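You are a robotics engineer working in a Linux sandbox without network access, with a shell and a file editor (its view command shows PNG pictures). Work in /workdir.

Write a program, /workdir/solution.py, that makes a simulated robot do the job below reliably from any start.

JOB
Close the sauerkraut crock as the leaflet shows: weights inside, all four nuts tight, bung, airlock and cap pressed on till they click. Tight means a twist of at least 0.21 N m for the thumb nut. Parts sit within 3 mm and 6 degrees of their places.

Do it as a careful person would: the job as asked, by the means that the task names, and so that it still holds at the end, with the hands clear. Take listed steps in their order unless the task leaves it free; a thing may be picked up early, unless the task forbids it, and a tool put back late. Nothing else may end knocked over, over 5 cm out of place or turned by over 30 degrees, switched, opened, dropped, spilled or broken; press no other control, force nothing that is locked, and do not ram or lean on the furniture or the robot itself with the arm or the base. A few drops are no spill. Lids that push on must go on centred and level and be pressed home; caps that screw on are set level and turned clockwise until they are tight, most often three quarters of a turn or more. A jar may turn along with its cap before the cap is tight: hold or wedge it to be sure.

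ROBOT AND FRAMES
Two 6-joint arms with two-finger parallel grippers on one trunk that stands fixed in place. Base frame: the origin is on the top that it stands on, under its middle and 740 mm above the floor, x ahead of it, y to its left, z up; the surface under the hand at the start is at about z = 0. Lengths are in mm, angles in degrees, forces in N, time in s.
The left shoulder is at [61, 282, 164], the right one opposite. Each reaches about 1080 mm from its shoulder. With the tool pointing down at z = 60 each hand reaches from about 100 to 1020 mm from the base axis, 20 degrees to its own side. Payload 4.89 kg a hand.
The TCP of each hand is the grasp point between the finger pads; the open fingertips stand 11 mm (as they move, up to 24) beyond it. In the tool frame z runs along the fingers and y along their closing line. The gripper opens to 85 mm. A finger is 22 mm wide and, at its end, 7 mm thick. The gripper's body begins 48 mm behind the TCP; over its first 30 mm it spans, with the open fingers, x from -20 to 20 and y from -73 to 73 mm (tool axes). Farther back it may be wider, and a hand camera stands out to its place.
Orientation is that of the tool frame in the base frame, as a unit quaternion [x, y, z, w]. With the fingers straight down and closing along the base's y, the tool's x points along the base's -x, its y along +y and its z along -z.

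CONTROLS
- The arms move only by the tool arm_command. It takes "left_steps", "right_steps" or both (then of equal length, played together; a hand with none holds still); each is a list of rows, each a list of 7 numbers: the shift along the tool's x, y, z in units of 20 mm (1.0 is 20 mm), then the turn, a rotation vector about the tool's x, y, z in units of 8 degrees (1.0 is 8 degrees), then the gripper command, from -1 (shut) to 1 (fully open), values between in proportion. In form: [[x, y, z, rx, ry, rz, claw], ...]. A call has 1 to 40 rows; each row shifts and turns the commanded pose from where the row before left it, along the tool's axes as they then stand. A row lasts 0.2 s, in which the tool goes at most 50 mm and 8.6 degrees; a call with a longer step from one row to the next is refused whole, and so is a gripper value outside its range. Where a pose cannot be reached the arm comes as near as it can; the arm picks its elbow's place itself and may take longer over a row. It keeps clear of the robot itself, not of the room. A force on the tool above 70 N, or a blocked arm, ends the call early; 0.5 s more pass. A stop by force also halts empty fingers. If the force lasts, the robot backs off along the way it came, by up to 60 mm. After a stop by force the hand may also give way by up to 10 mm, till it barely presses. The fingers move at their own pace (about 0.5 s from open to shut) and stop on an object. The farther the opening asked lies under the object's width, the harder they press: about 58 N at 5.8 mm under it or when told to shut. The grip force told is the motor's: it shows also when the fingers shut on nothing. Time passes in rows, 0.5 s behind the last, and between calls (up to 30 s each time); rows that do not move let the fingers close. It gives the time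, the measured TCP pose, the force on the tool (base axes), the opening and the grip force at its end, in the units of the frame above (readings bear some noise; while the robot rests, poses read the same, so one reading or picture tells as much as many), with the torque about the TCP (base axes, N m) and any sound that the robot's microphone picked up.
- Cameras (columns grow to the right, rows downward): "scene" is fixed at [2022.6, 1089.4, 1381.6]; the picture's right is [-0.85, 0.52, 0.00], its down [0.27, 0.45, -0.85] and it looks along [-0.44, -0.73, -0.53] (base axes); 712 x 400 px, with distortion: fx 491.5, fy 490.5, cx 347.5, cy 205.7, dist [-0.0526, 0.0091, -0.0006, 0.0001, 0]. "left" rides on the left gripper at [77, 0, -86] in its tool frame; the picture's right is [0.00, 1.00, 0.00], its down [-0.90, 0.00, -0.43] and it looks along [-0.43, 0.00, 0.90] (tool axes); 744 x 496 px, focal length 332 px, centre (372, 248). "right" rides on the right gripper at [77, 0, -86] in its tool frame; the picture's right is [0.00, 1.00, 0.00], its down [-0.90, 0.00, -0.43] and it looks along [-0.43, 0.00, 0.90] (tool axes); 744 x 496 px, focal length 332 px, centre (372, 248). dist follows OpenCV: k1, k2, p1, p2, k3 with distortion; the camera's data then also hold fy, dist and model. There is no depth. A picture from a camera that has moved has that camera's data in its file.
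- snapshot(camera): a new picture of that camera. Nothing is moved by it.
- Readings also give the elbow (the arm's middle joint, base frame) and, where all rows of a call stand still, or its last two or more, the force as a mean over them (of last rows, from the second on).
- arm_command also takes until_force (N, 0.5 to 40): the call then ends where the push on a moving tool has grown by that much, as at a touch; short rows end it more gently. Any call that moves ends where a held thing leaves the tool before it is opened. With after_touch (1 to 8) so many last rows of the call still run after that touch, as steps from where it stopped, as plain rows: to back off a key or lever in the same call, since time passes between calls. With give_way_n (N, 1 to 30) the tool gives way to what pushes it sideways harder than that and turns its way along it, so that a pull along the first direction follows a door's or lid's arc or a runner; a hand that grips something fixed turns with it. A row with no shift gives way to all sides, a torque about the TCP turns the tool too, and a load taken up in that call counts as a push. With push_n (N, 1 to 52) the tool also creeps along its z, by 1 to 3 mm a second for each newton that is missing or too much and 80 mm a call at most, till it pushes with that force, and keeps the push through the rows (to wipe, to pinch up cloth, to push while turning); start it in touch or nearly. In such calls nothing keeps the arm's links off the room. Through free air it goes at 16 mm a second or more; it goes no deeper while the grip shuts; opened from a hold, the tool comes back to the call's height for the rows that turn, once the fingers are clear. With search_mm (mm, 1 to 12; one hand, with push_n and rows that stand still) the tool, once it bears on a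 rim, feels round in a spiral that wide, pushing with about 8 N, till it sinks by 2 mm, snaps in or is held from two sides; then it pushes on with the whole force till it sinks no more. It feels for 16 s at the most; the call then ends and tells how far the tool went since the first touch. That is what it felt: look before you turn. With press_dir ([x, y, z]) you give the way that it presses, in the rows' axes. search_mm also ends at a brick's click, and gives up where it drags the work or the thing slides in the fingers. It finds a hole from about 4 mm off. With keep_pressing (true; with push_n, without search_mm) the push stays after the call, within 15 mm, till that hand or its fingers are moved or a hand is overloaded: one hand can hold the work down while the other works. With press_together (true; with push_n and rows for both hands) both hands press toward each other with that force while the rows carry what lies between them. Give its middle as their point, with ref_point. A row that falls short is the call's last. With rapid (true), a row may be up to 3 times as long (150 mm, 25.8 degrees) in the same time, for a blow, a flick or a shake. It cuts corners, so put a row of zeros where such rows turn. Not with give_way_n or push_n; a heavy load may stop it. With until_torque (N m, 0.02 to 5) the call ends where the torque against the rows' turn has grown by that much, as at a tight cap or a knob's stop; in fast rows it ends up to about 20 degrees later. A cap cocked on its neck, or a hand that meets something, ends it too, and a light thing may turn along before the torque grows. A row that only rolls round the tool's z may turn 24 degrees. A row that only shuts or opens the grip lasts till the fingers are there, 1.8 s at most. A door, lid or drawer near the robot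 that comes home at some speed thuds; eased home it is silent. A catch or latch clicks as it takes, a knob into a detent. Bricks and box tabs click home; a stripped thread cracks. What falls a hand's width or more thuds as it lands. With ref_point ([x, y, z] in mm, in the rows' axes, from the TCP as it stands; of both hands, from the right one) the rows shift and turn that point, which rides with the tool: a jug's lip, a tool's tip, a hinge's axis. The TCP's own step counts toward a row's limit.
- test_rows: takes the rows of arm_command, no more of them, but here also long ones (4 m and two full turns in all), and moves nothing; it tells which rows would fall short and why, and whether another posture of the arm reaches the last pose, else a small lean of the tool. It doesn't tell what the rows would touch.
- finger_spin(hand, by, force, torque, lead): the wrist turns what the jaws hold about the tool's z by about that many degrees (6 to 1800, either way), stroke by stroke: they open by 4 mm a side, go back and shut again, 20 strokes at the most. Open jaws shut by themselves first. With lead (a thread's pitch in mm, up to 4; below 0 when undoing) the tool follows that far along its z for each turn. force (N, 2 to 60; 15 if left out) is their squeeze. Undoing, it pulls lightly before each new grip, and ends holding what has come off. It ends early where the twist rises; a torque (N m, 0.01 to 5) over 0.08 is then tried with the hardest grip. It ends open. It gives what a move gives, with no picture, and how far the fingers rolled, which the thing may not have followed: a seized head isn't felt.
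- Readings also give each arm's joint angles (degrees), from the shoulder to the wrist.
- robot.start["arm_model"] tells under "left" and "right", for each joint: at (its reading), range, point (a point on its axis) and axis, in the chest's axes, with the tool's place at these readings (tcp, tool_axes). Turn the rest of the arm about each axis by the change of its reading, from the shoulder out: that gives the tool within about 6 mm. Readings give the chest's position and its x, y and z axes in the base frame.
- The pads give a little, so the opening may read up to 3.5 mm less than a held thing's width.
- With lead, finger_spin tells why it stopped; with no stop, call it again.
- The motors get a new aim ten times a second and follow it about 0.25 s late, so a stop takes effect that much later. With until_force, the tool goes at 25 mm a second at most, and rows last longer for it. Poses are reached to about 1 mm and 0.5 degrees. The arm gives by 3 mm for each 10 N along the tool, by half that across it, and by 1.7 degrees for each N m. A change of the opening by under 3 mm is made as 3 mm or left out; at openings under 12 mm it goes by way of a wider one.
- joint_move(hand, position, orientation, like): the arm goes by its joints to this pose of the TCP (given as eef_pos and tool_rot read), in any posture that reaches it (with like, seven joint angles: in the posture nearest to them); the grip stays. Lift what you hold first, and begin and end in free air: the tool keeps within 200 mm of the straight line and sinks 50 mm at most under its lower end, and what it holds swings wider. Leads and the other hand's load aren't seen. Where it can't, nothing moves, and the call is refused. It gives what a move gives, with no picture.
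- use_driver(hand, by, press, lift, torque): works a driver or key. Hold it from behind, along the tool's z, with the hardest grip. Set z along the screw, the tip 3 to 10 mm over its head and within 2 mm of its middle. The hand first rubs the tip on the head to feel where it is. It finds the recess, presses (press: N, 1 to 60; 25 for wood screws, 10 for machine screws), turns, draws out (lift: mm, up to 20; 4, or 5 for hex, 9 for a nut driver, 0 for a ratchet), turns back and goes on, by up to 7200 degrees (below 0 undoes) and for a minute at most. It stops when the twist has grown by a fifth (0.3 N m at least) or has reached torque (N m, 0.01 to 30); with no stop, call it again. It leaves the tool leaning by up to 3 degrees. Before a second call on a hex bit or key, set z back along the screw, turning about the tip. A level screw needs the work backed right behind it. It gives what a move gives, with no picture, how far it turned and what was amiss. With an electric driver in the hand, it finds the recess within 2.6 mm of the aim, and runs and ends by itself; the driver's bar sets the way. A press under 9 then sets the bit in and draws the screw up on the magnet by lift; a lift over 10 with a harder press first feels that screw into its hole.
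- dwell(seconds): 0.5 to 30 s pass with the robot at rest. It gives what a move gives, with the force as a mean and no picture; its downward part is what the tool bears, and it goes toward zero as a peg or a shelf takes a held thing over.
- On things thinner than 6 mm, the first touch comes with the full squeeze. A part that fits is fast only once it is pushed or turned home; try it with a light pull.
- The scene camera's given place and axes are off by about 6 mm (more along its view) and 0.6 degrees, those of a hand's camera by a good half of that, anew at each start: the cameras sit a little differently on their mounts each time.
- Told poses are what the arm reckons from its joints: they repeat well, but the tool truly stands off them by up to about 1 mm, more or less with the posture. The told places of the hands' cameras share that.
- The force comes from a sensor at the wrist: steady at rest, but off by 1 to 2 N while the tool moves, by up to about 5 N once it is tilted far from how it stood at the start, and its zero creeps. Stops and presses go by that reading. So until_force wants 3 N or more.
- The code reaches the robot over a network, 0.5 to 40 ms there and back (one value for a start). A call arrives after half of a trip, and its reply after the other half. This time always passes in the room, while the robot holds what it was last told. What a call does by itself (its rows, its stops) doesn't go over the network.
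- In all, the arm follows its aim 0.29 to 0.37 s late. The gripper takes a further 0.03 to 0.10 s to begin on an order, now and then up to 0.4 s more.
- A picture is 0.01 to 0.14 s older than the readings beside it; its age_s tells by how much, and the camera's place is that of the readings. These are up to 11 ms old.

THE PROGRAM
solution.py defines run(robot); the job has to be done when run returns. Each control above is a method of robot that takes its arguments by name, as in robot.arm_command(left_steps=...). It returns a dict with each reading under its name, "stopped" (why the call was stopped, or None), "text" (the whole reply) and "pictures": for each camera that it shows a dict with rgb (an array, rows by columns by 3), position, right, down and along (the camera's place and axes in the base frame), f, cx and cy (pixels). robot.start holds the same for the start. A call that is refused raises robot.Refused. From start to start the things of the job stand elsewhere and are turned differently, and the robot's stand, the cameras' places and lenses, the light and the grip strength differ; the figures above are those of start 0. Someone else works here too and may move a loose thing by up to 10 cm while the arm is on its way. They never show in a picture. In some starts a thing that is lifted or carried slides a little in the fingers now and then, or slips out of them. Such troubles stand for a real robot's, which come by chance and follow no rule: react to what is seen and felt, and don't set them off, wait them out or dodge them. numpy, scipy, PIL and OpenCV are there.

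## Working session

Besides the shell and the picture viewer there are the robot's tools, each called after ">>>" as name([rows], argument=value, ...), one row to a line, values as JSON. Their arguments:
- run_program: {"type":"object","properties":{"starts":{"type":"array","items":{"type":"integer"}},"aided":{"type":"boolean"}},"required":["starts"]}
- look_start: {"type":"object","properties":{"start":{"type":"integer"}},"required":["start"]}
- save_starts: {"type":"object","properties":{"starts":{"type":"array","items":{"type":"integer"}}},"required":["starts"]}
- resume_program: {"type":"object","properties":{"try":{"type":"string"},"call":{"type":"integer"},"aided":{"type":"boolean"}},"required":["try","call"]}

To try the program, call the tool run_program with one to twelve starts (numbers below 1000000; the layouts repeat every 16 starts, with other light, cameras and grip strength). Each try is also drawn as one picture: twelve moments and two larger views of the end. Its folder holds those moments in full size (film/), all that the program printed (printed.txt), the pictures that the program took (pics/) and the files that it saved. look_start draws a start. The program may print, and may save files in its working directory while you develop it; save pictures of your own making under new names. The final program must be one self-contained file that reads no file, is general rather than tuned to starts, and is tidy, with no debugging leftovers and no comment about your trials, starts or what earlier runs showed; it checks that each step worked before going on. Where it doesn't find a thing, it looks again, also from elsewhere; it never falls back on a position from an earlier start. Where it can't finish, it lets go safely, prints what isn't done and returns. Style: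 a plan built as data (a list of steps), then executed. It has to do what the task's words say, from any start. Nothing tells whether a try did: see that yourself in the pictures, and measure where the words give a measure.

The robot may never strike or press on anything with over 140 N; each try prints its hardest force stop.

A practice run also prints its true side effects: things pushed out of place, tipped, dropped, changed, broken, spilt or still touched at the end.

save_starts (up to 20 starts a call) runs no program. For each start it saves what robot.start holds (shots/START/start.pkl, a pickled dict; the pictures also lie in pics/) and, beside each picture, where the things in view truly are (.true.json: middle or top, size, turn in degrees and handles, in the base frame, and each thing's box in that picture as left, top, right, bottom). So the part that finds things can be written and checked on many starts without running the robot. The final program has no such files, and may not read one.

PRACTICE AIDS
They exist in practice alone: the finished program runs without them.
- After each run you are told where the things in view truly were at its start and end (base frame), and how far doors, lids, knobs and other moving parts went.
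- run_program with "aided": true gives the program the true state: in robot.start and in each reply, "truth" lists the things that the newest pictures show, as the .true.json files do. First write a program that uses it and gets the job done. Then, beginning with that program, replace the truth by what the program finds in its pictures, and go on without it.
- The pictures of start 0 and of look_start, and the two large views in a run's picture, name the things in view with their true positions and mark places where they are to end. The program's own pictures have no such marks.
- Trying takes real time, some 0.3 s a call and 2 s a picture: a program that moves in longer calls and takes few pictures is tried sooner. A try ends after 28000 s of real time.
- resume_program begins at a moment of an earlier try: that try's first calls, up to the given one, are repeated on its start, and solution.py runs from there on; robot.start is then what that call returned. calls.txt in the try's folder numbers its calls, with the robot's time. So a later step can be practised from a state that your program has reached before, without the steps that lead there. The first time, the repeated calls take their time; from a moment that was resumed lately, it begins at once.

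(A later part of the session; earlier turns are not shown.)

```bash
cd /workdir; cat src/40_fit.py src/45_find.py
```

```text
# ---------------------------------------------------------------- pictures and edge fitting

def background(image):
    """What an image with values from 0 to 1 looks like without its small things."""
    return cv2.resize(cv2.medianBlur(np.uint8(250 * image[::4, ::4]), 45) / np.float32(250), image.shape[::-1])


class View:
    """One picture of a hand camera. mount is the correction of that camera's told place."""

    def __init__(self, picture, mount, tool, width):
        self.rgb = np.ascontiguousarray(picture["rgb"])
        self.tone = cv2.GaussianBlur(np.sqrt(self.rgb / np.float32(255)), (0, 0), 0.7)
        axes = np.array([picture["right"], picture["down"], picture["along"]]).T
        self.told = Pose(picture["position"], Rotation.from_matrix(axes).as_matrix())
        self.f, self.centre = picture["f"], np.array([picture["cx"], picture["cy"]]) - 0.5
        self.mount, self.tool, self.width, self.load = mount, tool, width, []

    @property
    def camera(self):
        return self.told @ self.mount

    @property
    def hand(self):
        """The bodies of the gripper and of its load."""
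        return [(gripper_shape(round(self.width)), self.tool @ SIDEWAYS), *self.load]

    def project(self, points):
        local = self.camera.inv()(points)
        return self.f * local[..., :2] / np.maximum(local[..., 2:], 1.0) + self.centre

    def cast(self, pixel, height):
        """Where the ray through a pixel meets the level plane at this height."""
        camera = self.camera
        ray = camera.R @ np.r_[(np.asarray(pixel) - self.centre) / self.f, 1.0]
        return camera.p + ray * (height - camera.p[2]) / ray[2]

    def shows(self, points, blockers=()):
        size = np.array(self.rgb.shape[1::-1])
        pixels = self.project(points)
        shown = ((pixels > 3) & (pixels < size - 4)).all(1)
        for shape, pose in blockers:
            back = pose.inv()
            shown &= ~shape.hides(back(points), back(self.camera.p))
        return shown

    def cover(self, bodies):
        """The pixels that these bodies cover."""
        mask = np.zeros(self.rgb.shape[:2], np.uint8)
        for shape, pose in bodies:
            for piece in shape.pieces:
                cv2.fillConvexPoly(mask, cv2.convexHull(np.int32(self.project(pose(piece)).clip(-2e4, 2e4))), 1)
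        return mask

    def colours(self):
        """For each colour of the small parts, how much each pixel looks like it."""
        red, green, blue = np.moveaxis(self.tone, 2, 0)
        light = (red + green + blue) / 3 + 0.01
        warm, cold = (red - green) / light, (blue - green) / light
        grey = np.exp(-((warm - 0.015) / 0.09) ** 2 - ((cold + 0.005) / 0.09) ** 2)
        grey = np.clip(1 - (1 - grey) / (1.02 - background(grey)), 0, 1)
        light = light / (background(light) + 0.01)
        return {"red": np.clip((warm + cold - 0.15) / 0.2, 0, 1), "blue": np.clip((cold - warm - 0.1) / 0.2, 0, 1),
                "dark": grey * np.clip((1.0 - light) / 0.12, 0, 1), "pale": grey * np.clip((light - 0.85) / 0.15, 0, 1)}

    def sample(self, image, pixels):
        pixels = np.float32(pixels)
        return cv2.remap(image, pixels[..., 0], pixels[..., 1], cv2.INTER_LINEAR, borderMode=cv2.BORDER_REPLICATE)

    def edges(self, shape, pose, reach, blockers=()):
        """Seeks the picture's edge across each contour point of the shape, up to reach pixels (more when near).

        Gives the points, the change of their miss per mm of shift, the miss in pixels and the edge's strength.
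        """
        points, along = shape.contour(pose.inv()(self.camera.p))
        points, along = pose(points), along @ pose.R.T
        shown = self.shows(points, blockers)
        points, along = points[shown], along[shown]
        if not len(points):
            return points, points, np.zeros(0), np.zeros(0)
        reach = 2 + round((reach - 2) * max(1.0, self.f / np.linalg.norm(points.mean(0) - self.camera.p)))
        pixels = self.project(points)
        along = unit(self.project(points + 0.1 * along) - pixels)
        across = np.c_[-along[:, 1], along[:, 0]]
        offsets = np.arange(-reach - 1.5, reach + 1.6, 0.5)
        line = pixels[:, None] + offsets[:, None] * across[:, None]
        profile = sum(self.sample(self.tone, line + k * along[:, None]) for k in (-1, 0, 1)) / 3
        step = np.linalg.norm(profile[:, 4:] - profile[:, :-4], axis=2)
        before, here, after, offsets = step[:, :-2], step[:, 1:-1], step[:, 2:], offsets[3:-3]
        peaks = here * ((here >= before) & (here > after))
        best = np.arange(len(points)), (np.sqrt(peaks) * np.exp(-(offsets / reach) ** 2)).argmax(1)
        bend = np.minimum(before[best] - 2 * here[best] + after[best], -1e-6)
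        miss = offsets[best[1]] + np.clip(0.25 * (before[best] - after[best]) / bend, -0.25, 0.25)
        slope = np.stack([((self.project(points + 0.1 * e) - pixels) * across).sum(1) for e in (X, Y, Z)], 1) * 10
        return points, slope, miss, np.clip(peaks[best] / 0.12, 0, 1)


def twist_rows(points, slope, about):
    """The change of the misses per mm of shift and per degree of turn about a point."""
    return np.c_[slope, np.radians(np.cross(points - about, slope))]


def robust_step(rows, miss, strength, scale, spread, strayed):
    """Least-squares step that discounts stray edges and keeps within spread of the first guess."""
    step = np.zeros(rows.shape[1])
    for _ in range(4):
        weight = strength / (1 + ((miss - rows @ step) / scale) ** 2) ** 2
        normal = rows.T @ (rows * weight[:, None]) + np.diag(1 / spread ** 2)
        step = np.linalg.solve(normal, rows.T @ (miss * weight) - strayed / spread ** 2)
    return step


def fit(shape, guess, views, spread, reaches, blockers=(), frame=Pose()):
    """Moves a shape onto the edges in the views; gives its pose and the share of its contour that they bear out.

    spread tells how far it may shift and turn along the frame's axes.
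    """
    spread, start = np.maximum(spread, 1e-3) / 3, frame.inv() @ guess
    local = start
    for reach in reaches:
        pose = frame @ local
        found = [view.edges(shape, pose, reach, [*view.hand, *blockers]) for view in views]
        points, slope, miss, strength = (np.concatenate(column) for column in zip(*found))
        if len(points) < 12:
            return pose, 0.0
        rows = twist_rows(frame.inv()(points), slope @ frame.R, local.p)
        step = robust_step(rows, miss, strength, max(reach / 2, 0.8), spread, start.twist_to(local))
        local = local.nudged(step)
    return frame @ local, float(np.mean(strength * np.exp(-(miss - rows @ step) ** 2 / 1.5)))


def calibrate(views, crock):
    """Finds how a camera truly sits, from its own open fingers and the crock seen from several sides."""
    mount = views[0].mount
    spread = np.array([8, 8, 12, 0.6, 0.6, 0.6, 10, 10, 1e-3, 1e-3, 1e-3, 10])
    for reach in (5, 4, 3, 3, 2, 2, 2):
        rows, misses, strengths = [], [], []
        for view in views:
            view.mount = mount
            for shape, pose, blockers in ((PAD_EDGES, view.tool, []), (KINDS["crock"].shape, crock, view.hand)):
                points, slope, miss, strength = view.edges(shape, pose, reach, blockers)
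                by_camera = -twist_rows(view.told.inv()(points), slope @ view.told.R, mount.p)
                rows.append(np.c_[by_camera, twist_rows(points, slope, crock.p) * (pose is crock)])
                misses.append(miss)
                strengths.append(strength)
        step = robust_step(np.vstack(rows), np.concatenate(misses), np.concatenate(strengths),
                           max(reach / 2, 0.8), spread, np.r_[Pose().twist_to(mount), np.zeros(6)])
        mount, crock = mount.nudged(step[:6]), crock.nudged(step[6:])
    return mount, crock


def mount_from_fingers(view):
    """A first correction of a camera's place, from its open fingers alone."""
    view.mount, best = Pose(), (-1.0, None)
    for shift in itertools.product((-4, 0, 4), (-4, 0, 4), (-7, 0, 7)):
        view.mount = Pose(shift)
        for reach in (10, 7, 5, 3, 2, 2):
            _, slope, miss, strength = view.edges(PAD_EDGES, view.tool, reach)
            rows = -slope @ view.told.R
            step = robust_step(rows, miss, strength, max(reach / 2, 1.0), np.full(3, 10.0), view.mount.p)
            view.mount = view.mount.shifted(step)
        best = max(best, (np.sum(strength * np.exp(-miss ** 2 / 3)), view.mount), key=lambda pair: pair[0])
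    view.mount = best[1]
    return view.mount


# ---------------------------------------------------------------- finding things

FLAT = np.array([10, 10, 0, 0, 0, 10.0])
LOOSE = np.array([10, 10, 4, 12, 12, 30.0])
REACHES = (8, 6, 4, 3, 2, 2)
SURE = 0.25


class Overhead:
    """Views laid onto level planes and merged, as if an area were seen from straight above."""

    CELL = 2.0

    def __init__(self, views, area, blockers):
        self.views, self.corner = views, area[0]
        self.grid = area[0] + self.CELL * np.moveaxis(np.indices(np.int32((area[1] - area[0]) / self.CELL)), 0, 2)
        self.masks = [np.float32(1 - cv2.dilate(view.cover([*view.hand, *blockers]), np.ones((5, 5)))) for view in views]

    def merge(self, height, measure):
        """The mean over the views of measure(view, lay), where lay puts an image onto the plane at this height."""
        total, weights = 0.0, 2e-7
        for view, mask in zip(self.views, self.masks):
            camera = view.camera
            x, y, z = np.r_[self.corner, height] - camera.p
            lens = np.array([[view.f, 0, view.centre[0]], [0, view.f, view.centre[1]], [0, 0, 1]])
            warp = lens @ camera.R.T @ np.array([[0, self.CELL, x], [self.CELL, 0, y], [0, 0, z]])
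            lay = functools.partial(cv2.warpPerspective, M=warp, dsize=self.grid.shape[1::-1],
                                    flags=cv2.INTER_LINEAR | cv2.WARP_INVERSE_MAP)
            away = self.grid - camera.p[:2]
            ahead = away @ camera.axis[:2] + z * camera.axis[2] > 0
            weight = cv2.erode(lay(mask), np.ones((3, 3))) * ahead / ((away ** 2).sum(2) + z * z)
            total, weights = total + weight * measure(view, lay), weights + weight
        return total / weights

    def edges(self, height):
        """The edges on a plane, as complex numbers with their strength and twice their direction."""
        def measure(view, lay):
            tone = lay(view.tone)
            field = ((cv2.Sobel(tone, -1, 0, 1) + 1j * cv2.Sobel(tone, -1, 1, 0)) ** 2).sum(2)
            return field / (np.abs(field) + 0.06)
        return self.merge(height, measure)

    def peaks(self, response, count, share, apart=14):
        """The cells of the count highest peaks, and of those that come close to them."""
        cells = np.argwhere((response == ndimage.maximum_filter(response, int(apart / self.CELL) * 2 + 1)) & (response > 0.1))
        cells = sorted(map(tuple, cells), key=lambda cell: -response[cell])[:count + 4]
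        return [cell for cell in cells if response[cell] > share * response[cells[:count][-1]]]

    def by_outline(self, kind, floor):
        """Upright poses at which the edges match the kind's outline from above."""
        points, along = kind.shape.crown
        levels = 4 * np.round(points[:, 2] / 4)
        size = [fft.next_fast_len(n + int(np.abs(points[:, :2]).max() / self.CELL)) for n in self.grid.shape[:2]]
        spectra = {level: fft.fft2(np.complex64(self.edges(floor + points[levels == level, 2].mean())), size)
                   for level in set(levels) if np.mean(levels == level) > 0.08}
        yaws = np.arange(0, kind.period or 1, np.degrees(5 / np.linalg.norm(points[:, :2], axis=1).max()))
        responses = []
        for yaw in yaws:
            R, total = turn(Z, yaw)[:2], 0
            cells, normals = np.int32(np.rint(points @ R.T / self.CELL)) % size, (along @ R.T @ [1j, -1]) ** 2
            for level, spectrum in spectra.items():
                stamp = np.zeros(size, np.complex64)
                np.add.at(stamp, tuple(cells[levels == level].T), normals[levels == level])
                total = total + spectrum * fft.fft2(stamp).conj()
            responses.append(cv2.GaussianBlur(fft.ifft2(total).real[:self.grid.shape[0], :self.grid.shape[1]], (0, 0), 0.7))
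        responses = np.array(responses) / len(points)
        return [upright(*self.grid[cell], floor, yaws[responses[(..., *cell)].argmax()])
                for cell in self.peaks(responses.max(0), kind.count, 0.75)]

    def by_colour(self, kind, height):
        """Points at which a blot of the kind's colour stands out."""
        blots = self.merge(height, lambda view, lay: lay(view.colours[kind.colour]))
        radius = np.ptp(kind.shape.bounds, axis=0).max() / 2 / self.CELL
        response = ndimage.gaussian_filter(blots, 0.5 * radius) - ndimage.gaussian_filter(blots, 2 * radius)
        return [self.grid[cell] for cell in self.peaks(response, kind.count, 0.25)]


def best_views(views, point, blockers, count=4):
    """The nearest views that show a point."""
    showing = [view for view in views if view.shows(point[None], [*view.hand, *blockers])[0]]
    return sorted(showing, key=lambda view: np.linalg.norm(view.camera.p - point))[:count]


def colour_share(kind, pose, views, blockers):
    """How much of what shows of a part at this pose has the part's colour."""
    points = pose(kind.shape.middle + 0.8 * (kind.shape.skin[::12] - kind.shape.middle))
    shares = [view.sample(view.colours[kind.colour], view.project(points)[None])[0][view.shows(points, [*view.hand, *blockers])]
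              for view in views]
    return float(np.sum(np.concatenate(shares)) / max(sum(map(len, shares)), len(points) / 2))


def refit(name, guess, views, spread, blockers, reaches=REACHES, frame=Pose()):
    """The thing as the views show it near a guess; its score counts both edges and colour."""
    kind = KINDS[name]
    pose, score = fit(kind.shape, guess, views, spread, reaches, blockers, frame)
    if kind.colour and score:
        score *= min(1.0, colour_share(kind, pose, views, blockers) / 0.4)
    return Thing(name, pose, score)


def settle(name, guesses, views, blockers):
    """The best of several resting poses, fitted; it leaves its resting tilt and height only where that shows clearly."""
    rough = sorted((refit(name, guess, views, FLAT, blockers, (7, 5, 3)) for guess in guesses), key=score_of)
    flat = max((refit(name, thing.pose, views, FLAT, blockers) for thing in rough[-3:]), key=score_of)
    free = refit(name, flat.pose, views, LOOSE, blockers) if KINDS[name].grip else flat
    return free if free.score > flat.score + 0.1 else flat


def find(name, views, known, area=TABLE, floor=None):
    """The things of a kind that the views show in an area, apart from the known ones; best first."""
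    kind = KINDS[name]
    blockers = [thing.body for thing in known if thing.kind not in ("tray", "gasket")]
    overhead = Overhead(views, area, blockers)
    level = floor if floor is not None else TRAY_FLOOR * (name not in ("crock", "leaflet", "tray"))
    found = []
    if kind.colour:
        heights = {tilt: lying(kind.shape, tilt, 0, Z, level)(kind.shape.middle)[2] for tilt in kind.rests}
        for _, tilts in itertools.groupby(kind.rests, lambda tilt: round((heights[tilt] - heights[0]) / 25)):
            tilts = list(tilts)
            for spot in overhead.by_colour(kind, heights[tilts[0]]):
                ground = floor_under(spot, known) if floor is None else floor
                found.append([lying(kind.shape, tilt, azimuth, spot, ground) for tilt in tilts
                              for azimuth in (range(0, 360, 30) if tilt % 180 else range(0, kind.period or 1, 20))])
    else:
        for guess in overhead.by_outline(kind, level):
            ground = floor_under(guess.p, known) if floor is None and level else level
            found.append([guess.shifted((ground - level + lift) * Z) for lift in ((0, SLATS) if name == "gasket" else (0,))])
    found = [(guesses, best_views(views, guesses[0](kind.shape.middle), blockers * bool(kind.colour))) for guesses in found]
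    return [settle(name, guesses, near, blockers) for guesses, near in found if near]


def label_side(crock, views):
    """The crock's pose, turned so that its label is on its -y side; the letters show as upright edges."""
    def lettering(pose):
        wall = pose([[66 * heading(yaw) + z * Z for yaw in range(-115, -64)] for z in range(*LABEL_HEIGHTS, 2)])
        view = max(views, key=lambda view: unit(view.camera.p - pose.p) @ pose.R @ -Y)
        return np.median(np.abs(np.diff(view.sample(view.tone, view.project(wall)).mean(2), axis=1)).mean(1))
    return max((crock @ upright(0, 0, 0, yaw) for yaw in range(0, 360, 90)), key=lettering)


def choose(candidates, known):
    """The best candidates that are neither too many of their kind nor in another thing's place."""
    chosen = list(known)
    for thing in sorted(candidates, key=score_of, reverse=True):
        rivals = [other for other in chosen if other.kind == thing.kind or KINDS[other.kind].colour and KINDS[thing.kind].colour]
        if (thing.score > SURE and sum(other.kind == thing.kind for other in rivals) < KINDS[thing.kind].count
                and all(gap(thing, other) > 20 for other in rivals)):
            chosen.append(thing)
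    return chosen[len(known):]
```

```bash
cd /workdir; cat src/50_arm.py src/60_room.py
```

```text
# ---------------------------------------------------------------- the arms

DOWN = np.diag([-1.0, 1.0, -1.0])
JOINTS = [0, 1, 3, 4, 5, 6]
ROW_SHIFT, ROW_TURN = 40.0, 8.0


class Setback(Exception):
    """Something did not go as planned; the step may be tried again."""


def pointing(point, yaw=0.0, pitch=0.0):
    """A pose of the tool with its fingers down, pitched toward its camera."""
    return Pose(point, turn(Z, yaw) @ turn(Y, pitch) @ DOWN)


def line(start, goal, shift=ROW_SHIFT):
    """The poses after each row of a straight move."""
    twist = start.twist_to(goal)
    count = 1 + int(max(np.linalg.norm(twist[:3]) / shift, np.linalg.norm(twist[3:]) / ROW_TURN))
    return [start.nudged(twist * (i + 1) / count) for i in range(count)]


def sweep(start, goal, extra, bow):
    """The poses of a move that changes lean and roll evenly. It rolls extra degrees more, and bows ahead by bow mm."""
    leans = [swing(-Z, pose.axis) for pose in (start, goal)]
    rolls = [Pose(R=lean.T @ pose.R @ DOWN).yaw for lean, pose in zip(leans, (start, goal))]
    roll = wrap(rolls[1] - rolls[0])
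    roll -= np.copysign(extra, roll)
    first, last = rotvec(leans[0]), rotvec(leans[1])
    count = 1 + int(max((np.linalg.norm(goal.p - start.p) + np.pi * bow) / ROW_SHIFT,
                        (abs(roll) + np.linalg.norm(last - first)) / ROW_TURN))
    return [Pose(start.p + t * (goal.p - start.p) + bow * np.sin(np.pi * t) * X,
                 turn(first + t * (last - first)) @ turn(Z, rolls[0] + t * roll) @ DOWN)
            for t in np.arange(1, count + 1) / count]


class Chain:
    """Kinematics and bulk of one arm, from the model that the robot tells."""

    UPPER_ARM = 11

    def __init__(self, model, chest):
        self.at = np.array(model["at"])[JOINTS]
        self.limits = np.array(model["range"])[JOINTS]
        self.points = chest(np.array(model["point"])[JOINTS])
        self.axes = unit(np.array(model["axis"])[JOINTS]) @ chest.R.T
        self.cross = np.cross(self.axes[:, None], -np.eye(3))
        self.tool = chest @ Pose(model["tcp"], Rotation.from_matrix(np.array(model["tool_axes"]).T).as_matrix())
        base, shoulder, elbow, wrist1, wrist2, flange = self.points
        inward, wrist3 = unit(shoulder - base), flange - 100 * self.tool.axis
        rods = [(1, shoulder, shoulder + 12 * inward, 60, 2), (1, shoulder, elbow + 131 * inward, 54, 9),
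                (2, elbow, wrist1, 62, 11), (2, wrist1 - 15 * inward, wrist2, 60, 5),
                (3, wrist2 + 0.2 * (wrist2 - wrist3), wrist3, 58, 5),
                (4, wrist3 - 20 * self.tool.axis, wrist3 + 25 * self.tool.axis, 56, 3)]
        self.wrist = Pose(wrist3, self.tool.R)
        self.rods = [(link, np.linspace(a, b, count)) for link, a, b, _, count in rods]
        self.radii = np.concatenate([np.full(count, radius) for *_, radius, count in rods])

    def frames(self, q):
        a = np.radians(q - self.at)[:, None, None]
        turns = np.eye(3) + np.sin(a) * self.cross + (1 - np.cos(a)) * (self.cross @ self.cross)
        return list(itertools.accumulate((Pose(p - R @ p, R) for p, R in zip(self.points, turns)), Pose.__matmul__))

    def balls(self, q):
        """Balls (x, y, z, radius) that cover the links, beginning with the upper arm."""
        frames = self.frames(q)
        return np.c_[np.vstack([frames[link](points) for link, points in self.rods]), self.radii]

    def solve(self, goal, q):
        """The joint angles nearest to q that put the tool at the goal, or None."""
        goal = goal @ self.tool.inv() @ self.wrist
        for _ in range(25):
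            frames = self.frames(q)
            wrist = frames[-1] @ self.wrist
            miss = wrist.twist_to(goal)
            if np.abs(miss).max() < 0.3:
                return q
            axes = np.array([frame.R @ axis for frame, axis in zip(frames, self.axes)])
            levers = wrist.p - [frame(point) for frame, point in zip(frames, self.points)]
            rates = np.c_[np.radians(np.cross(axes, levers)), axes].T
            step = np.linalg.solve(rates.T @ rates + 1e-3 * np.eye(6), rates.T @ miss)
            q = q + step * min(1.0, 30 / np.abs(step).max())
        return None

    def allows(self, q, margin=0.0):
        """Whether the joints keep within their ranges, with neither elbow nor wrist stretched out."""
        return (q is not None and (q > self.limits[:, 0] + margin).all() and (q < self.limits[:, 1] - margin).all()
                and q[2] > 15 + margin and abs(q[4] - 90) < 75 - margin)

    def posture(self, goal):
        """The arm's usual, elbow-up posture for this pose, or None."""
        plain = Pose(goal.p, swing(-Z, goal.axis) @ DOWN)
        q = self.solve(plain, np.array([10.0, 10.0, 110.0, 120.0, 90.0, 10.0]))
        if q is None:
            return None
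        roll = rotvec(plain.R.T @ goal.R)[2] * np.sign(self.axes[5] @ self.tool.axis)
        q = np.r_[q[:5], wrap(q[5] + roll)]
        return q if self.allows(q, margin=10) else None


class Arm:
    """One arm with its gripper and camera. hold is the tool's pose in the frame of the part that it holds."""

    def __init__(self, robot, side):
        start = robot.start
        self.robot, self.side, self.sign = robot, side, 1 if side == "left" else -1
        self.chain = Chain(start["arm_model"][side], Pose(start["chest position"], np.array(start["chest axes"]).T))
        self.opening, self.mount, self.held, self.hold, self.snaps = FULL_OPENING, Pose(), None, None, 0
        self.take_in(start)
        self.camera = self.pose.inv() @ View(start["pictures"][side], self.mount, self.pose, self.width).told
        self.parked = self.bulk

    def take_in(self, reply, aim=None):
        """Notes the readings of a reply, and tells why its call was stopped."""
        stopped = reply["stopped"] or ""
        self.measured = Pose(reply[self.side + "_eef_pos"], Rotation.from_quat(reply[self.side + "_tool_rot"]).as_matrix())
        on_aim = aim is not None and not stopped and alike(aim, self.measured, 1.5)
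        self.pose = aim if on_aim else self.measured
        self.q = np.array(reply[self.side + "_joint angles"])[JOINTS]
        self.width = reply[self.side + "_width"]
        self.snaps += reply["text"].count("snap")
        if self.held and ("left the tool" in stopped or self.width < KINDS[self.held.kind].grip.width / 2
                          or reply[self.side + "_gripper_force"] < 2):
            lost, self.held = self.held, None
            raise Setback(f"the {lost.kind} slipped out of the fingers")
        return stopped

    def play(self, poses, **options):
        """Runs through the poses, one to a row, and tells why it was stopped."""
        claw = float(np.clip(2 * self.opening / FULL_OPENING - 1, -1, 1))
        for first in range(0, len(poses), 40):
            batch = poses[first:first + 40]
            steps = [a.inv() @ b for a, b in zip([self.pose] + batch, batch)]
            rows = [[*(step.p / 20).tolist(), *(rotvec(step.R) / 8).tolist(), claw] for step in steps]
            stopped = self.take_in(self.robot.arm_command(**{self.side + "_steps": rows}, **options), batch[-1])
            if stopped:
                return stopped
        return ""

    def follow(self, poses):
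        if self.play(poses) or np.linalg.norm(self.pose.p - poses[-1].p) > 8:
            raise Setback(f"the {self.side} arm was held up")

    def glide(self, goal, shift=20.0):
        self.follow(line(self.pose, goal, shift))

    def feel(self, goal, force, shift=5.0):
        """Goes slowly toward the goal, and tells whether it touched something on the way."""
        return bool(self.play(line(self.pose, goal, shift), until_force=force))

    def push(self, force, **options):
        """Presses straight down with this force."""
        self.play([self.pose] * 8, push_n=force, press_dir=(-self.pose.R[2]).tolist(), **options)

    def grip(self, opening):
        self.opening = opening
        self.play([self.pose])

    def spin(self, by, torque):
        """Screws the nut between the fingers down. Tells how far they rolled, and whether the torque was met."""
        rolled = 0.0
        while by - rolled > 30:
            reply = self.robot.finger_spin(hand=self.side, by=min(by - rolled, 1800), lead=1.0, torque=torque)
            stopped = self.take_in(reply)
            stroke = float(re.search(r"fingers rolled:\s*(\S+)", reply["text"])[1])
            rolled += stroke
            if "torque asked" in stopped:
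                return rolled, True
            if stopped or stroke < 1:
                raise Setback(f"the nut did not turn well ({stopped})")
        return rolled, False

    def look(self):
        view = View(self.robot.snapshot(camera=self.side)["pictures"][self.side], self.mount, None, self.width)
        self.pose = view.tool = view.told @ self.camera.inv()
        return view

    def gazing(self, point, azimuth, slant, distance):
        """The tool's pose at which the camera looks at a point from that side, slant degrees off the vertical."""
        R = pointing(point, azimuth + 180, angle(self.camera.axis, Z) - slant).R
        return Pose(point - R @ self.camera(distance * Z), R)

    @property
    def hand(self):
        """Balls in the tool's frame that cover the gripper and what it holds."""
        balls = gripper_balls(round(self.width))
        return np.vstack([balls, load_balls(self.held, self.hold)]) if self.held else balls

    @property
    def bulk(self):
        """Balls that cover the whole arm as it stands."""
        return np.vstack([self.chain.balls(self.q), placed(self.hand, self.pose)])


# ---------------------------------------------------------------- planning moves

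HOVER = 70.0
STEEPEST = 62.0


def lean_cost(pose):
    lean = angle(pose.axis, -Z)
    return lean / 15 + (lean / 30) ** 2 if lean < STEEPEST else np.inf


class Room:
    """What one arm has to keep clear of: the table, the things on it and the other, parked arm."""

    def __init__(self, arm, other, things, ceiling):
        self.arm, self.ceiling, self.costs = arm, ceiling, {}
        points = np.vstack([thing.pose(thing.shape.skin) for thing in things] + [np.zeros((1, 3))])
        self.tree = cKDTree(points, balanced_tree=False, compact_nodes=False)
        self.other = other.parked[other.parked[:, 3] > 12]

    def gaps(self, balls):
        """How far each ball is from touching anything."""
        centres = balls[:, :3]
        things = self.tree.query(centres, distance_upper_bound=balls[:, 3].max() + 25)[0]
        other = (distance.cdist(centres, self.other[:, :3]) - self.other[:, 3]).min(1) - 20
        return np.minimum.reduce([things, other, centres[:, 2]]) - balls[:, 3]

    def posture_cost(self, q):
        """How awkward a posture is. The upper arm is bulky and its model rough, so it is only steered away."""
        if q is None:
            return np.inf
        upper, lower = np.split(self.gaps(self.arm.chain.balls(q)), [Chain.UPPER_ARM])
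        if lower.min() < 0:
            return np.inf
        return (max(0.0, 8 - upper.min()) / 7) ** 2 + (q[5] / 140) ** 4 + (30 / q[2]) ** 2

    def cost(self, pose, opening, way=Z, load=None):
        """How awkward it is to come to a pose along a way, and to leave again with a load; infinite if impossible."""
        key = np.round(np.r_[pose.p, 100 * pose.R.ravel(), 9 * way, opening]).tobytes()
        if key not in self.costs:
            self.costs[key] = self._cost(pose, gripper_balls(round(opening)), way, load)
        return self.costs[key]

    def _cost(self, pose, hand, way, load):
        if lean_cost(pose) == np.inf:
            return np.inf
        steps = [pose.shifted(share * HOVER * way) for share in (0, 0.17, 0.35, 0.65, 1)]
        steps += line(steps[-1], self.raised(steps[-1], 30))
        gaps = self.gaps(np.vstack([placed(hand, step) for step in steps])).reshape(len(steps), -1).min(0)
        if gaps.min() < 0 or load is not None and self.gaps(np.vstack([placed(load, step) for step in steps[2:]])).min() < 2:
            return np.inf
        postures = [self.posture_cost(self.arm.chain.posture(step)) for step in (steps[0], steps[-1])]
        return lean_cost(pose) + 0.15 * np.exp(-gaps / 3).sum() + max(postures)

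    def raised(self, pose, extra=0.0):
        """The pose, lifted as far as needed to take the hand and its load above the ceiling."""
        balls = placed(self.arm.hand, pose)
        return pose.shifted(max(0.0, self.ceiling + extra - (balls[:, 2] - balls[:, 3]).min()) * Z)

    def route(self, goal):
        """The poses of a free way to a goal above the ceiling, if need be higher up or bowed away from the robot."""
        for lift, bow, roll in itertools.product((0, 60, 140), (0, 90, 160), (0, 360)):
            first, last = self.raised(self.arm.pose, lift), self.raised(goal, lift)
            rise, across = line(self.arm.pose, first, 25), sweep(first, last, roll, bow) + line(last, goal)
            if self.passable(rise, across):
                return rise + across
        raise Setback(f"the {self.arm.side} arm has no free way")

    def passable(self, rise, across):
        chain, hand, q = self.arm.chain, self.arm.hand, self.arm.q
        for pose in rise + across:
            q = chain.solve(pose, q)
            if not chain.allows(q, -2 if pose in rise else 0):
                return False
            if pose in across and (self.gaps(placed(hand, pose)).min() < 5 or self.posture_cost(q) == np.inf):
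                return False
        return True


@functools.cache
def holds(name):
    """The poses of the tool, in a part's frame, at which the pads take it well."""
    grip, found = KINDS[name].grip, []
    for low, lean in itertools.product(grip.lows, {sign * lean for lean in grip.leans for sign in (1, -1)}):
        R = pointing(Z, 0, lean).R
        tip = (low + PAD_HALF * abs(R[0, 2])) * Z + 6 * R[0, 2] * X
        pose = Pose(tip - finger_reach(grip.width) * R[:, 2], R)
        found += [upright(0, 0, 0, 15 * spin) @ upright(0, grip.offset, 0, flip) @ pose
                  for spin in range(grip.spins) for flip in (0, 180)]
    return found


@dataclass(frozen=True)
class Grasp:
    """A way to take a part: the tool's pose on it, and the direction in which it comes and goes."""
    arm: Arm
    part: Thing
    pose: Pose
    way: np.ndarray

    @property
    def hover(self):
        return self.pose.shifted(HOVER * self.way)


def best_seat(room, name, hold, seats):
    """The cost and the tool's pose of the handiest way to set a held part on one of the seats."""
    return min(((room.cost(seat @ hold, KINDS[name].grip.opening), seat @ hold) for seat in seats), key=first_of)


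def best_grasp(room, part, seats, failed=(), near=None):
    """The cost and the handiest grasp from which the part can go on to a seat; with near, one close to that grasp."""
    picks = []
    for hold in holds(part.kind):
        pose = part.pose @ hold
        if near is None or alike(near.pose, pose, 12):
            for way in (-pose.axis, Z):
                cost = room.cost(pose, KINDS[part.kind].grip.opening, way, load_balls(part, hold))
                if cost < np.inf:
                    cost += sum(1 + 3 * alike(old.pose, pose, 20) for old in failed if old.arm is room.arm)
                    picks.append((cost + angle(way, -pose.axis) / 30, hold, Grasp(room.arm, part, pose, way)))
                    break
    best = np.inf, None
    for cost, hold, grasp in sorted(picks, key=first_of):
        if cost + lean_cost(hold) < best[0]:
            best = min(best, (cost + best_seat(room, part.kind, hold, seats)[0], grasp), key=first_of)
    return best
```

```bash
cd /workdir; cat src/70_job.py src/80_plan.py
```

```text
# ---------------------------------------------------------------- the work

IN_HAND = np.array([5, 1, 5, 2, 8, 3.0])
SEATED = np.array([6, 6, 6, 8, 8, 10.0])
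STOCK = (["tray"], ["stand", "weight", "gasket", "lid"], ["cap", "float", "nut", "cup", "bung"])
TIGHT, SNUG = 0.3, 0.08
AWKWARD = 25.0
SPOTS = range(-120, 121, 20)


@dataclass(frozen=True, eq=False)
class Place:
    """Where a part belongs in the crock's frame. It is aimed by its base.

    It is let go rest mm above its seat, and then sinks by drop mm. Fingers that press it home are pad mm apart.
    """
    kind: str
    seat: Pose
    base: str
    rest: float = 0.0
    drop: float = 0.0
    pad: float = 0.0


class Job:
    """The two arms, what they know of the table, and what they can do."""

    def __init__(self, robot):
        self.arms = [Arm(robot, side) for side in ("left", "right")]
        self.active, self.grasp, self.failed, self.surveys, self.calibrated = None, None, [], 0, False
        self.crock, self.others, self.fitted, self.clicked, self.turned = None, [], {}, set(), {}

    # ------------------------------------------------------------ knowing

    @property
    def stack(self):
        """The crock and all that is fitted to it."""
        return [self.crock, *self.fitted.values()] if self.crock else []

    @property
    def top(self):
        return max((thing.pose(thing.shape.bounds)[1, 2] for thing in self.stack), default=300.0)

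    def bodies(self, without):
        return [thing.body for thing in self.stack if thing is not without]

    def room(self, arm, without=None):
        other = self.arms[arm is self.arms[0]]
        return Room(arm, other, [thing for thing in self.stack + self.others if thing is not without], self.top + 25)

    def seats(self, place):
        """The poses at which a part is let go, one for each turn at which it fits."""
        seat = (self.crock.pose @ place.seat).shifted(place.rest * Z)
        return [seat @ upright(0, 0, 0, yaw) for yaw in np.arange(0, 360, KINDS[place.kind].period or 15)]

    def nearest_seat(self, place, pose):
        return min(self.seats(place), key=lambda seat: np.linalg.norm(seat.twist_to(pose)[3:]))

    def shift_stack(self, base, seen):
        """Moves the crock and all on it to where one of them was seen."""
        period = KINDS[base.kind].period
        yaw = wrap(seen.pose.yaw - base.pose.yaw, period) if period else 0.0
        change = upright(*seen.pose.p[:2], 0, yaw) @ upright(*-base.pose.p[:2], 0)
        for thing in self.stack:
            thing.pose = change @ thing.pose

    def track(self, name, views):
        """Corrects the crock's place by how the views show that part of it."""
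        base = next(thing for thing in self.stack if thing.kind == name)
        pose, score = fit(base.shape, base.pose, views, FLAT, REACHES, self.bodies(base))
        if score < 0.3:
            raise Setback(f"the {name} is not where it was")
        self.shift_stack(base, Thing(name, pose, score))

    # ------------------------------------------------------------ moving

    def travel(self, arm, goal):
        """Takes a hand over a pose, at a height that clears the crock, with the other hand out of the way."""
        if self.active not in (None, arm):
            self.park(self.active)
        self.active, room = arm, self.room(arm)
        arm.follow(room.route(room.raised(goal)))

    def park(self, arm):
        arm.follow(self.room(arm).route(pointing((290, 310 * arm.sign, 650))))
        self.active, arm.parked = None, arm.bulk

    def approach(self, arm, pose):
        """Looks from above a pose, feels its way down to it and looks again."""
        self.travel(arm, pose)
        if arm.opening < FULL_OPENING:
            arm.grip(FULL_OPENING)
        views = [arm.look()]
        if arm.feel(pose, 8):
            raise Setback("something is in the way")
        return views + [arm.look()]

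    def gaze(self, arm, point, azimuth, slant, distance):
        """A view of a point from about that side."""
        room = self.room(arm)
        poses = [room.raised(arm.gazing(point, azimuth + off, slant, distance)) for off in (0, 15, -15, 30, -30, 60, -60)]
        self.travel(arm, min(poses, key=lambda pose: room.cost(pose, FULL_OPENING) + poses.index(pose)))
        return arm.look()

    # ------------------------------------------------------------ looking

    def survey(self):
        """Looks over the table and round the crock, each time from other places, and finds everything anew."""
        aside = (0, 1, -1)[self.surveys % 3]
        self.surveys += 1
        back, wide = [], []
        for arm in self.arms:
            arm.grip(FULL_OPENING)
            for views, pose in ((back, pointing((420, 220 * arm.sign, 400), 0, 45)),
                                (wide, pointing((500 + 50 * aside, (290 - 70 * abs(aside)) * arm.sign, 410), 25 * aside, 12))):
                self.travel(arm, pose)
                views.append(arm.look())
            self.park(arm)
            if not self.calibrated:
                arm.mount = back[-1].mount = mount_from_fingers(wide[-1])
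        self.others = choose(find("leaflet", back, []), [])
        self.find_crock(wide)
        views = wide + self.walk_round(20 * aside)
        if not self.fitted:
            self.crock.pose = label_side(self.crock.pose, views)
        for names in STOCK:
            known = self.stack + self.others
            wanted = [name for name in names if sum(thing.kind == name for thing in known) < KINDS[name].count]
            self.others += choose([thing for name in wanted for thing in find(name, views, known)], known)

    def find_crock(self, views):
        base = next((thing for thing in self.stack if thing.kind == "lid"), self.crock)
        name, floor = (base.kind, base.pose.p[2]) if base else ("crock", 0.0)
        seen = choose(find(name, views, self.others, floor=floor), [])
        if not seen:
            raise Setback("the crock is not to be seen")
        if base:
            self.shift_stack(base, seen[0])
        else:
            self.crock = seen[0]

    def walk_round(self, aside):
        """Views of the crock from all round; the first time, they show how the cameras truly sit."""
        views = []
        for arm in self.arms:
            own = [self.gaze(arm, self.crock.pose(90 * Z), arm.sign * side + aside, slant, distance)
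                   for side, slant, distance in ((170, 42, 320), (110, 30, 270), (45, 42, 320))]
            self.find_crock(own)
            if not self.calibrated:
                arm.mount, self.crock.pose = calibrate(own, self.crock.pose)
            for view in own:
                view.mount = arm.mount
                self.track("lid" if any(place.kind == "lid" for place in self.fitted) else "crock", [view])
            views += own
        self.calibrated = True
        return views

    def recognise(self, part, views):
        """Finds a loose part again in close views, also if it has been moved."""
        known = [thing for thing in self.stack + self.others if thing is not part]
        blockers = [thing.body for thing in known if thing.kind not in ("tray", "gasket")]
        found = find(part.kind, views, known, part.middle[:2] + [[-140], [140]])
        if part.pose.p[2] > 40:
            found.append(refit(part.kind, part.pose, views, LOOSE, blockers))
        seen = max(found, key=score_of, default=None)
        if seen is None or seen.score < 0.35:
            self.others.remove(part)
            raise Setback(f"the {part.kind} is not where it was")
        part.pose, part.score = seen.pose, seen.score

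    def inspect(self, arm, place, highest):
        """Checks from two sides that a part sits at its place, at most so many mm above its seat."""
        part = self.fitted[place]
        arm.grip(FULL_OPENING)
        views = [arm.look()]
        side = np.degrees(np.arctan2(*(views[0].camera.p - part.middle)[1::-1]))
        views.append(self.gaze(arm, part.middle, side + np.copysign(100, -wrap(side - 180)), 30, 190))
        self.track(place.base, views)
        guesses = [part.pose @ upright(0, 0, 0, yaw) for yaw in ((0, 20, 40) if place.kind == "nut" else (0,))]
        pose, score = max((fit(part.shape, guess, views, SEATED, REACHES, self.bodies(part)) for guess in guesses),
                          key=lambda found: found[1])
        off, period = (self.crock.pose @ place.seat).inv() @ pose, KINDS[place.kind].period
        twist = abs(wrap(off.yaw, period)) if period > 60 else 0.0
        print(f"  {place.kind}: off by {np.round(off.p, 1)} mm, tilted {off.tilt:.1f}, turned {twist:.1f} degrees ({score:.2f})")
        if score < 0.3 or np.linalg.norm(off.p[:2]) > 2.8 or not -4 < off.p[2] < highest + 3 or max(off.tilt, twist) > 6:
            self.others.append(Thing(place.kind, pose, score))
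            del self.fitted[place]
            raise Setback(f"the {place.kind} does not sit at its place")

    # ------------------------------------------------------------ handling

    def plan_grasp(self, part, seats):
        """The cost and the handiest grasp with either arm; those like a failed one count as awkward."""
        return min((best_grasp(self.room(arm, part), part, seats, self.failed) for arm in self.arms), key=first_of)

    def clearing(self, part, seats):
        """The free resting pose on the nearest tray from which a part would go on to a seat best, and at what cost."""
        others = [thing for thing in self.stack + self.others if thing is not part]
        points = np.vstack([thing.pose(thing.shape.skin) for thing in others])
        trays = sorted((thing for thing in others if thing.kind == "tray"), key=lambda tray: gap(tray, part))
        spots = np.array([tray.pose((x, y, 0)) for tray in trays[:1] for x in SPOTS for y in SPOTS]).reshape(-1, 3)
        free = cKDTree(points[points[:, 2] > TRAY_FLOOR + 2, :2]).query(spots[:, :2])[0]
        order = np.argsort(np.linalg.norm(spots - self.crock.pose.p, axis=1) / 10 - np.minimum(free, 70))
        tilt = max(rest for rest in KINDS[part.kind].rests if rest <= min(90, part.pose.tilt + 15))
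        rests = [lying(part.shape, tilt, azimuth, spot, TRAY_FLOOR)
                 for spot in spots[order[:5:2]] for azimuth in range(0, 360, 60 if tilt else 360)]
        rooms = [self.room(arm, part) for arm in self.arms]
        costs = [min(best_grasp(room, Thing(part.kind, rest), seats)[0] for room in rooms) for rest in rests]
        return min(zip(costs, rests), key=first_of, default=(np.inf, part.pose))

    def fetch(self, place):
        """Takes a loose part for this place after a close look at it. One that lies badly is first laid better."""
        for _ in range(5):
            parts = [thing for thing in self.others if thing.kind == place.kind]
            if not parts:
                raise Setback(f"no {place.kind} is to be seen")
            part, seats, direct = max(parts, key=lambda thing: thing.score + thing.pose.p[2] / 100), self.seats(place), True
            cost, grasp = self.plan_grasp(part, seats)
            if cost > AWKWARD and KINDS[part.kind].colour:
                later, rest = self.clearing(part, seats)
                rests = [rest @ upright(0, 0, 0, yaw) for yaw in range(0, 360, 15)]
                first, detour = self.plan_grasp(part, rests)
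                if first + later + 5 < cost:
                    grasp, seats, direct = detour, rests, False
            if grasp is None:
                raise Setback(f"the {place.kind} cannot be taken as it lies")
            self.grasp = grasp
            self.recognise(part, self.approach(grasp.arm, grasp.hover))
            _, grasp = best_grasp(self.room(grasp.arm, part), part, seats, self.failed, near=grasp)
            if grasp:
                arm = self.take(grasp)
                if direct:
                    return arm
                self.set_down(arm, best_seat(self.room(arm), part.kind, arm.hold, seats)[1], Z)
        raise Setback(f"the {place.kind} keeps looking different")

    def set_down(self, arm, pose, way):
        """Brings a held part to a pose of the tool along a way, and lets go where it rests."""
        hover = pose.shifted(HOVER * way)
        self.travel(arm, hover)
        if not arm.feel(hover, 5):
            arm.feel(pose.shifted(-4 * Z), 4, shift=3)
        self.others.append(self.let_go(arm, way))

    def take(self, grasp):
        arm, part, grip = grasp.arm, grasp.part, KINDS[grasp.part.kind].grip
        self.grasp = grasp
        arm.glide(grasp.hover)
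        arm.grip(grip.opening)
        if arm.feel(grasp.pose, 5, shift=4) and np.linalg.norm(arm.pose.p - grasp.pose.p) > 2:
            raise Setback(f"the fingers met something on their way to the {part.kind}")
        arm.grip(grip.squeeze)
        if not -4 < arm.width - grip.width < 3:
            arm.grip(grip.opening)
            raise Setback(f"the fingers missed the {part.kind}")
        self.others.remove(part)
        arm.held, arm.hold = part, part.pose.inv() @ arm.measured
        arm.glide(grasp.hover, 10)
        return arm

    def let_go(self, arm, way=Z):
        """Opens the fingers a little and draws back; gives the part, with the pose at which it was left."""
        part, arm.held = arm.held, None
        part.pose = arm.measured @ arm.hold.inv()
        arm.grip(KINDS[part.kind].grip.opening)
        arm.glide(arm.pose.shifted(HOVER * way), 12)
        return part

    def aim(self, arm, place):
        """Brings a held part over its place, sees how both stand, and gives the tool's pose for letting go."""
        part = arm.held
        cost, pose = best_seat(self.room(arm), part.kind, arm.hold, self.seats(place))
        if cost == np.inf:
            raise Setback(f"the {part.kind} cannot reach its place as it is held")
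        hover = pose.shifted((self.top + 14 - (pose @ arm.hold.inv()).p[2]) * Z)
        self.travel(arm, hover.shifted(40 * Z - 35 * hover.R[:, 0]))
        views = [arm.look()]
        arm.glide(hover)
        views.append(arm.look())
        tool = views[-1].tool
        held, score = fit(part.shape, tool @ arm.hold.inv(), views[-1:], IN_HAND, REACHES, frame=tool)
        print(f"  in hand {np.round(arm.hold.inv().twist_to(tool.inv() @ held), 1)} ({score:.2f})")
        if score < 0.3:
            raise Setback(f"the {part.kind} has shifted in the fingers")
        arm.hold = held.inv() @ tool
        for view in views:
            view.load = [(part.shape, view.tool @ arm.hold.inv())]
        self.track(place.base, views)
        goal = self.nearest_seat(place, held)
        arm.glide(goal.shifted((held.p[2] - goal.p[2]) * Z) @ arm.hold, 10)
        return goal @ arm.hold

    def lower(self, arm, goal):
        """Feels its way down with a held part, feeling round if it catches; tells how high above the goal it stays."""
        touched = arm.feel(goal.shifted(8 * Z), 4, shift=3) or arm.feel(goal.shifted(-5 * Z), 4, shift=2)
        if touched and arm.measured.p[2] > goal.p[2] + 4:
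            arm.push(8, search_mm=3)
        return arm.measured.p[2] - goal.p[2]

    def reach_down(self, place, low, opening):
        """Brings an empty, upright hand over a fitted part; gives its pose with the fingertips low mm up the part."""
        part = self.fitted[place]
        def poses():
            return [pointing(part.pose.p + (low + finger_reach(opening)) * Z, yaw) for yaw in range(0, 360, 30)]
        options = [(room.cost(pose, opening) + (room.arm is not self.active), room.arm, index)
                   for room in (self.room(arm, part) for arm in self.arms) for index, pose in enumerate(poses())]
        cost, arm, index = min(options, key=first_of)
        if cost == np.inf:
            raise Setback(f"the {place.kind} is out of reach")
        self.track(place.base, self.approach(arm, poses()[index].shifted(45 * Z)))
        arm.glide(poses()[index].shifted(45 * Z))
        arm.grip(opening)
        return arm, poses()[index]

    def turn_nut(self, place, by, torque):
        """Screws a nut down by so many degrees at most; tells how far it went and whether it met the torque."""
        nut, grip = self.fitted[place], KINDS["nut"].grip
        arm, pose = self.reach_down(place, grip.lows[0], grip.opening)
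        if arm.feel(pose, 5, shift=4) and arm.measured.p[2] > pose.p[2] + 3:
            raise Setback("the fingers met something on their way to the nut")
        rolled, met = arm.spin(by, torque)
        self.turned[place] += rolled
        nut.pose.p[2] = max(place.seat.p[2], nut.pose.p[2] - rolled / 360)
        print(f"  nut turned by {rolled:.0f} degrees, {self.turned[place]:.0f} in all" + f", to {torque} N m" * met)
        arm.grip(grip.opening + 4)
        arm.glide(arm.pose.shifted(HOVER * Z))
        return rolled, met

    def recover(self):
        """Lets go safely, and takes both hands out of the way."""
        arm = self.active
        if arm and arm.held:
            self.set_down(arm, self.grasp.pose, self.grasp.way)
        if arm:
            self.park(arm)

    # ------------------------------------------------------------ the steps

    def put(self, place):
        """Sets a part at its place, unless it is there."""
        if place in self.fitted:
            return
        arm = self.fetch(place)
        arm.snaps = 0
        height = self.lower(arm, self.aim(arm, place))
        print(f"  touch at {height:.1f}")
        if abs(height) > 4.2:
            raise Setback(f"the {place.kind} does not go to its place")
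        part = self.fitted[place] = self.let_go(arm)
        part.pose = self.nearest_seat(place, part.pose).shifted(-place.drop * Z)
        self.turned[place] = 0.0
        if arm.snaps:
            self.clicked.add(place)
        self.inspect(arm, place, 1.5 * (place.rest - place.drop))

    def start_nut(self, place):
        """Sets a nut on its stud and runs it most of the way down."""
        self.put(place)
        _, met = self.turn_nut(place, 1620 - self.turned[place], SNUG)
        self.inspect(self.active, place, 2)

    def tighten(self, places):
        """Tightens the nuts crosswise, round after round, until none of them gives any more."""
        for _ in range(4):
            results = [self.turn_nut(place, 1400, TIGHT) for place in places]
            if all(met and rolled < 30 for rolled, met in results):
                return
        raise Setback("the nuts do not stay tight")

    def press_on(self, place):
        """Sets a part at its place and presses it home with the fingertips till it clicks."""
        self.put(place)
        if place not in self.clicked:
            part = self.fitted[place]
            arm, pose = self.reach_down(place, part.shape.bounds[1, 2], place.pad)
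            arm.snaps = 0
            arm.feel(pose.shifted(-8 * Z), 4, shift=3)
            for force in (25, 38, 52):
                if not arm.snaps:
                    arm.push(force)
                    print(f"  pushed {force}: {arm.measured.p[2] - pose.p[2]:.1f} snaps {arm.snaps}")
            arm.glide(pose.shifted(HOVER * Z))
            if not arm.snaps:
                raise Setback(f"the {place.kind} did not click")
            self.clicked.add(place)
            part.pose.p[2] = place.seat.p[2]
            self.inspect(arm, place, 0)


# ---------------------------------------------------------------- the plan

WEIGHTS = [Place("weight", upright(0, 0, 88, yaw), "crock") for yaw in (0, 180)]
GASKET = Place("gasket", upright(0, 0, 130), "crock", rest=2.5, drop=2.5)
LID = Place("lid", upright(0, 0, 137), "crock")
NUTS = [Place("nut", Pose(stud + 149 * Z), "lid", rest=6) for stud in STUDS]
BUNG = Place("bung", upright(0, 0, 154), "lid", rest=4.5, pad=12)
CUP = Place("cup", upright(0, 0, 157), "lid", rest=2, pad=23)
FLOAT = Place("float", upright(0, 0, 195), "cup", rest=14, drop=14)
CAP = Place("cap", upright(0, 0, 223), "cup", rest=1.5, pad=16)

PLAN = [
    ("find the crock and its parts", Job.survey),
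    *[(f"put weight {n} in the crock", Job.put, place) for n, place in enumerate(WEIGHTS, 1)],
    ("lay the gasket on the rim", Job.put, GASKET),
    ("set the lid over the studs", Job.put, LID),
    *[(f"start nut {n} on its stud", Job.start_nut, place) for n, place in enumerate(NUTS, 1)],
    ("tighten the four nuts", Job.tighten, NUTS),
    ("press the bung into the lid", Job.press_on, BUNG),
    ("press the airlock cup into the bung", Job.press_on, CUP),
    ("put the float in the cup", Job.put, FLOAT),
    ("press the cap onto the cup", Job.press_on, CAP),
]
ATTEMPTS = 5


def carry_out(job, name, action, *arguments):
    """Does one step, looking again after each setback; tells whether it got done."""
    print(name)
    for attempt in range(ATTEMPTS):
        try:
            if attempt:
                job.recover()
                if action is not Job.survey:
                    job.survey()
            action(job, *arguments)
            return True
        except Setback as setback:
            print(f"  setback: {setback}")
    return False


def run(robot):
    job = Job(robot)
    undone = list(itertools.dropwhile(lambda step: carry_out(job, *step), PLAN))
    job.recover()
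    print("NOT DONE: " + "; ".join(name for name, *_ in undone) if undone else "The crock is closed.")
```

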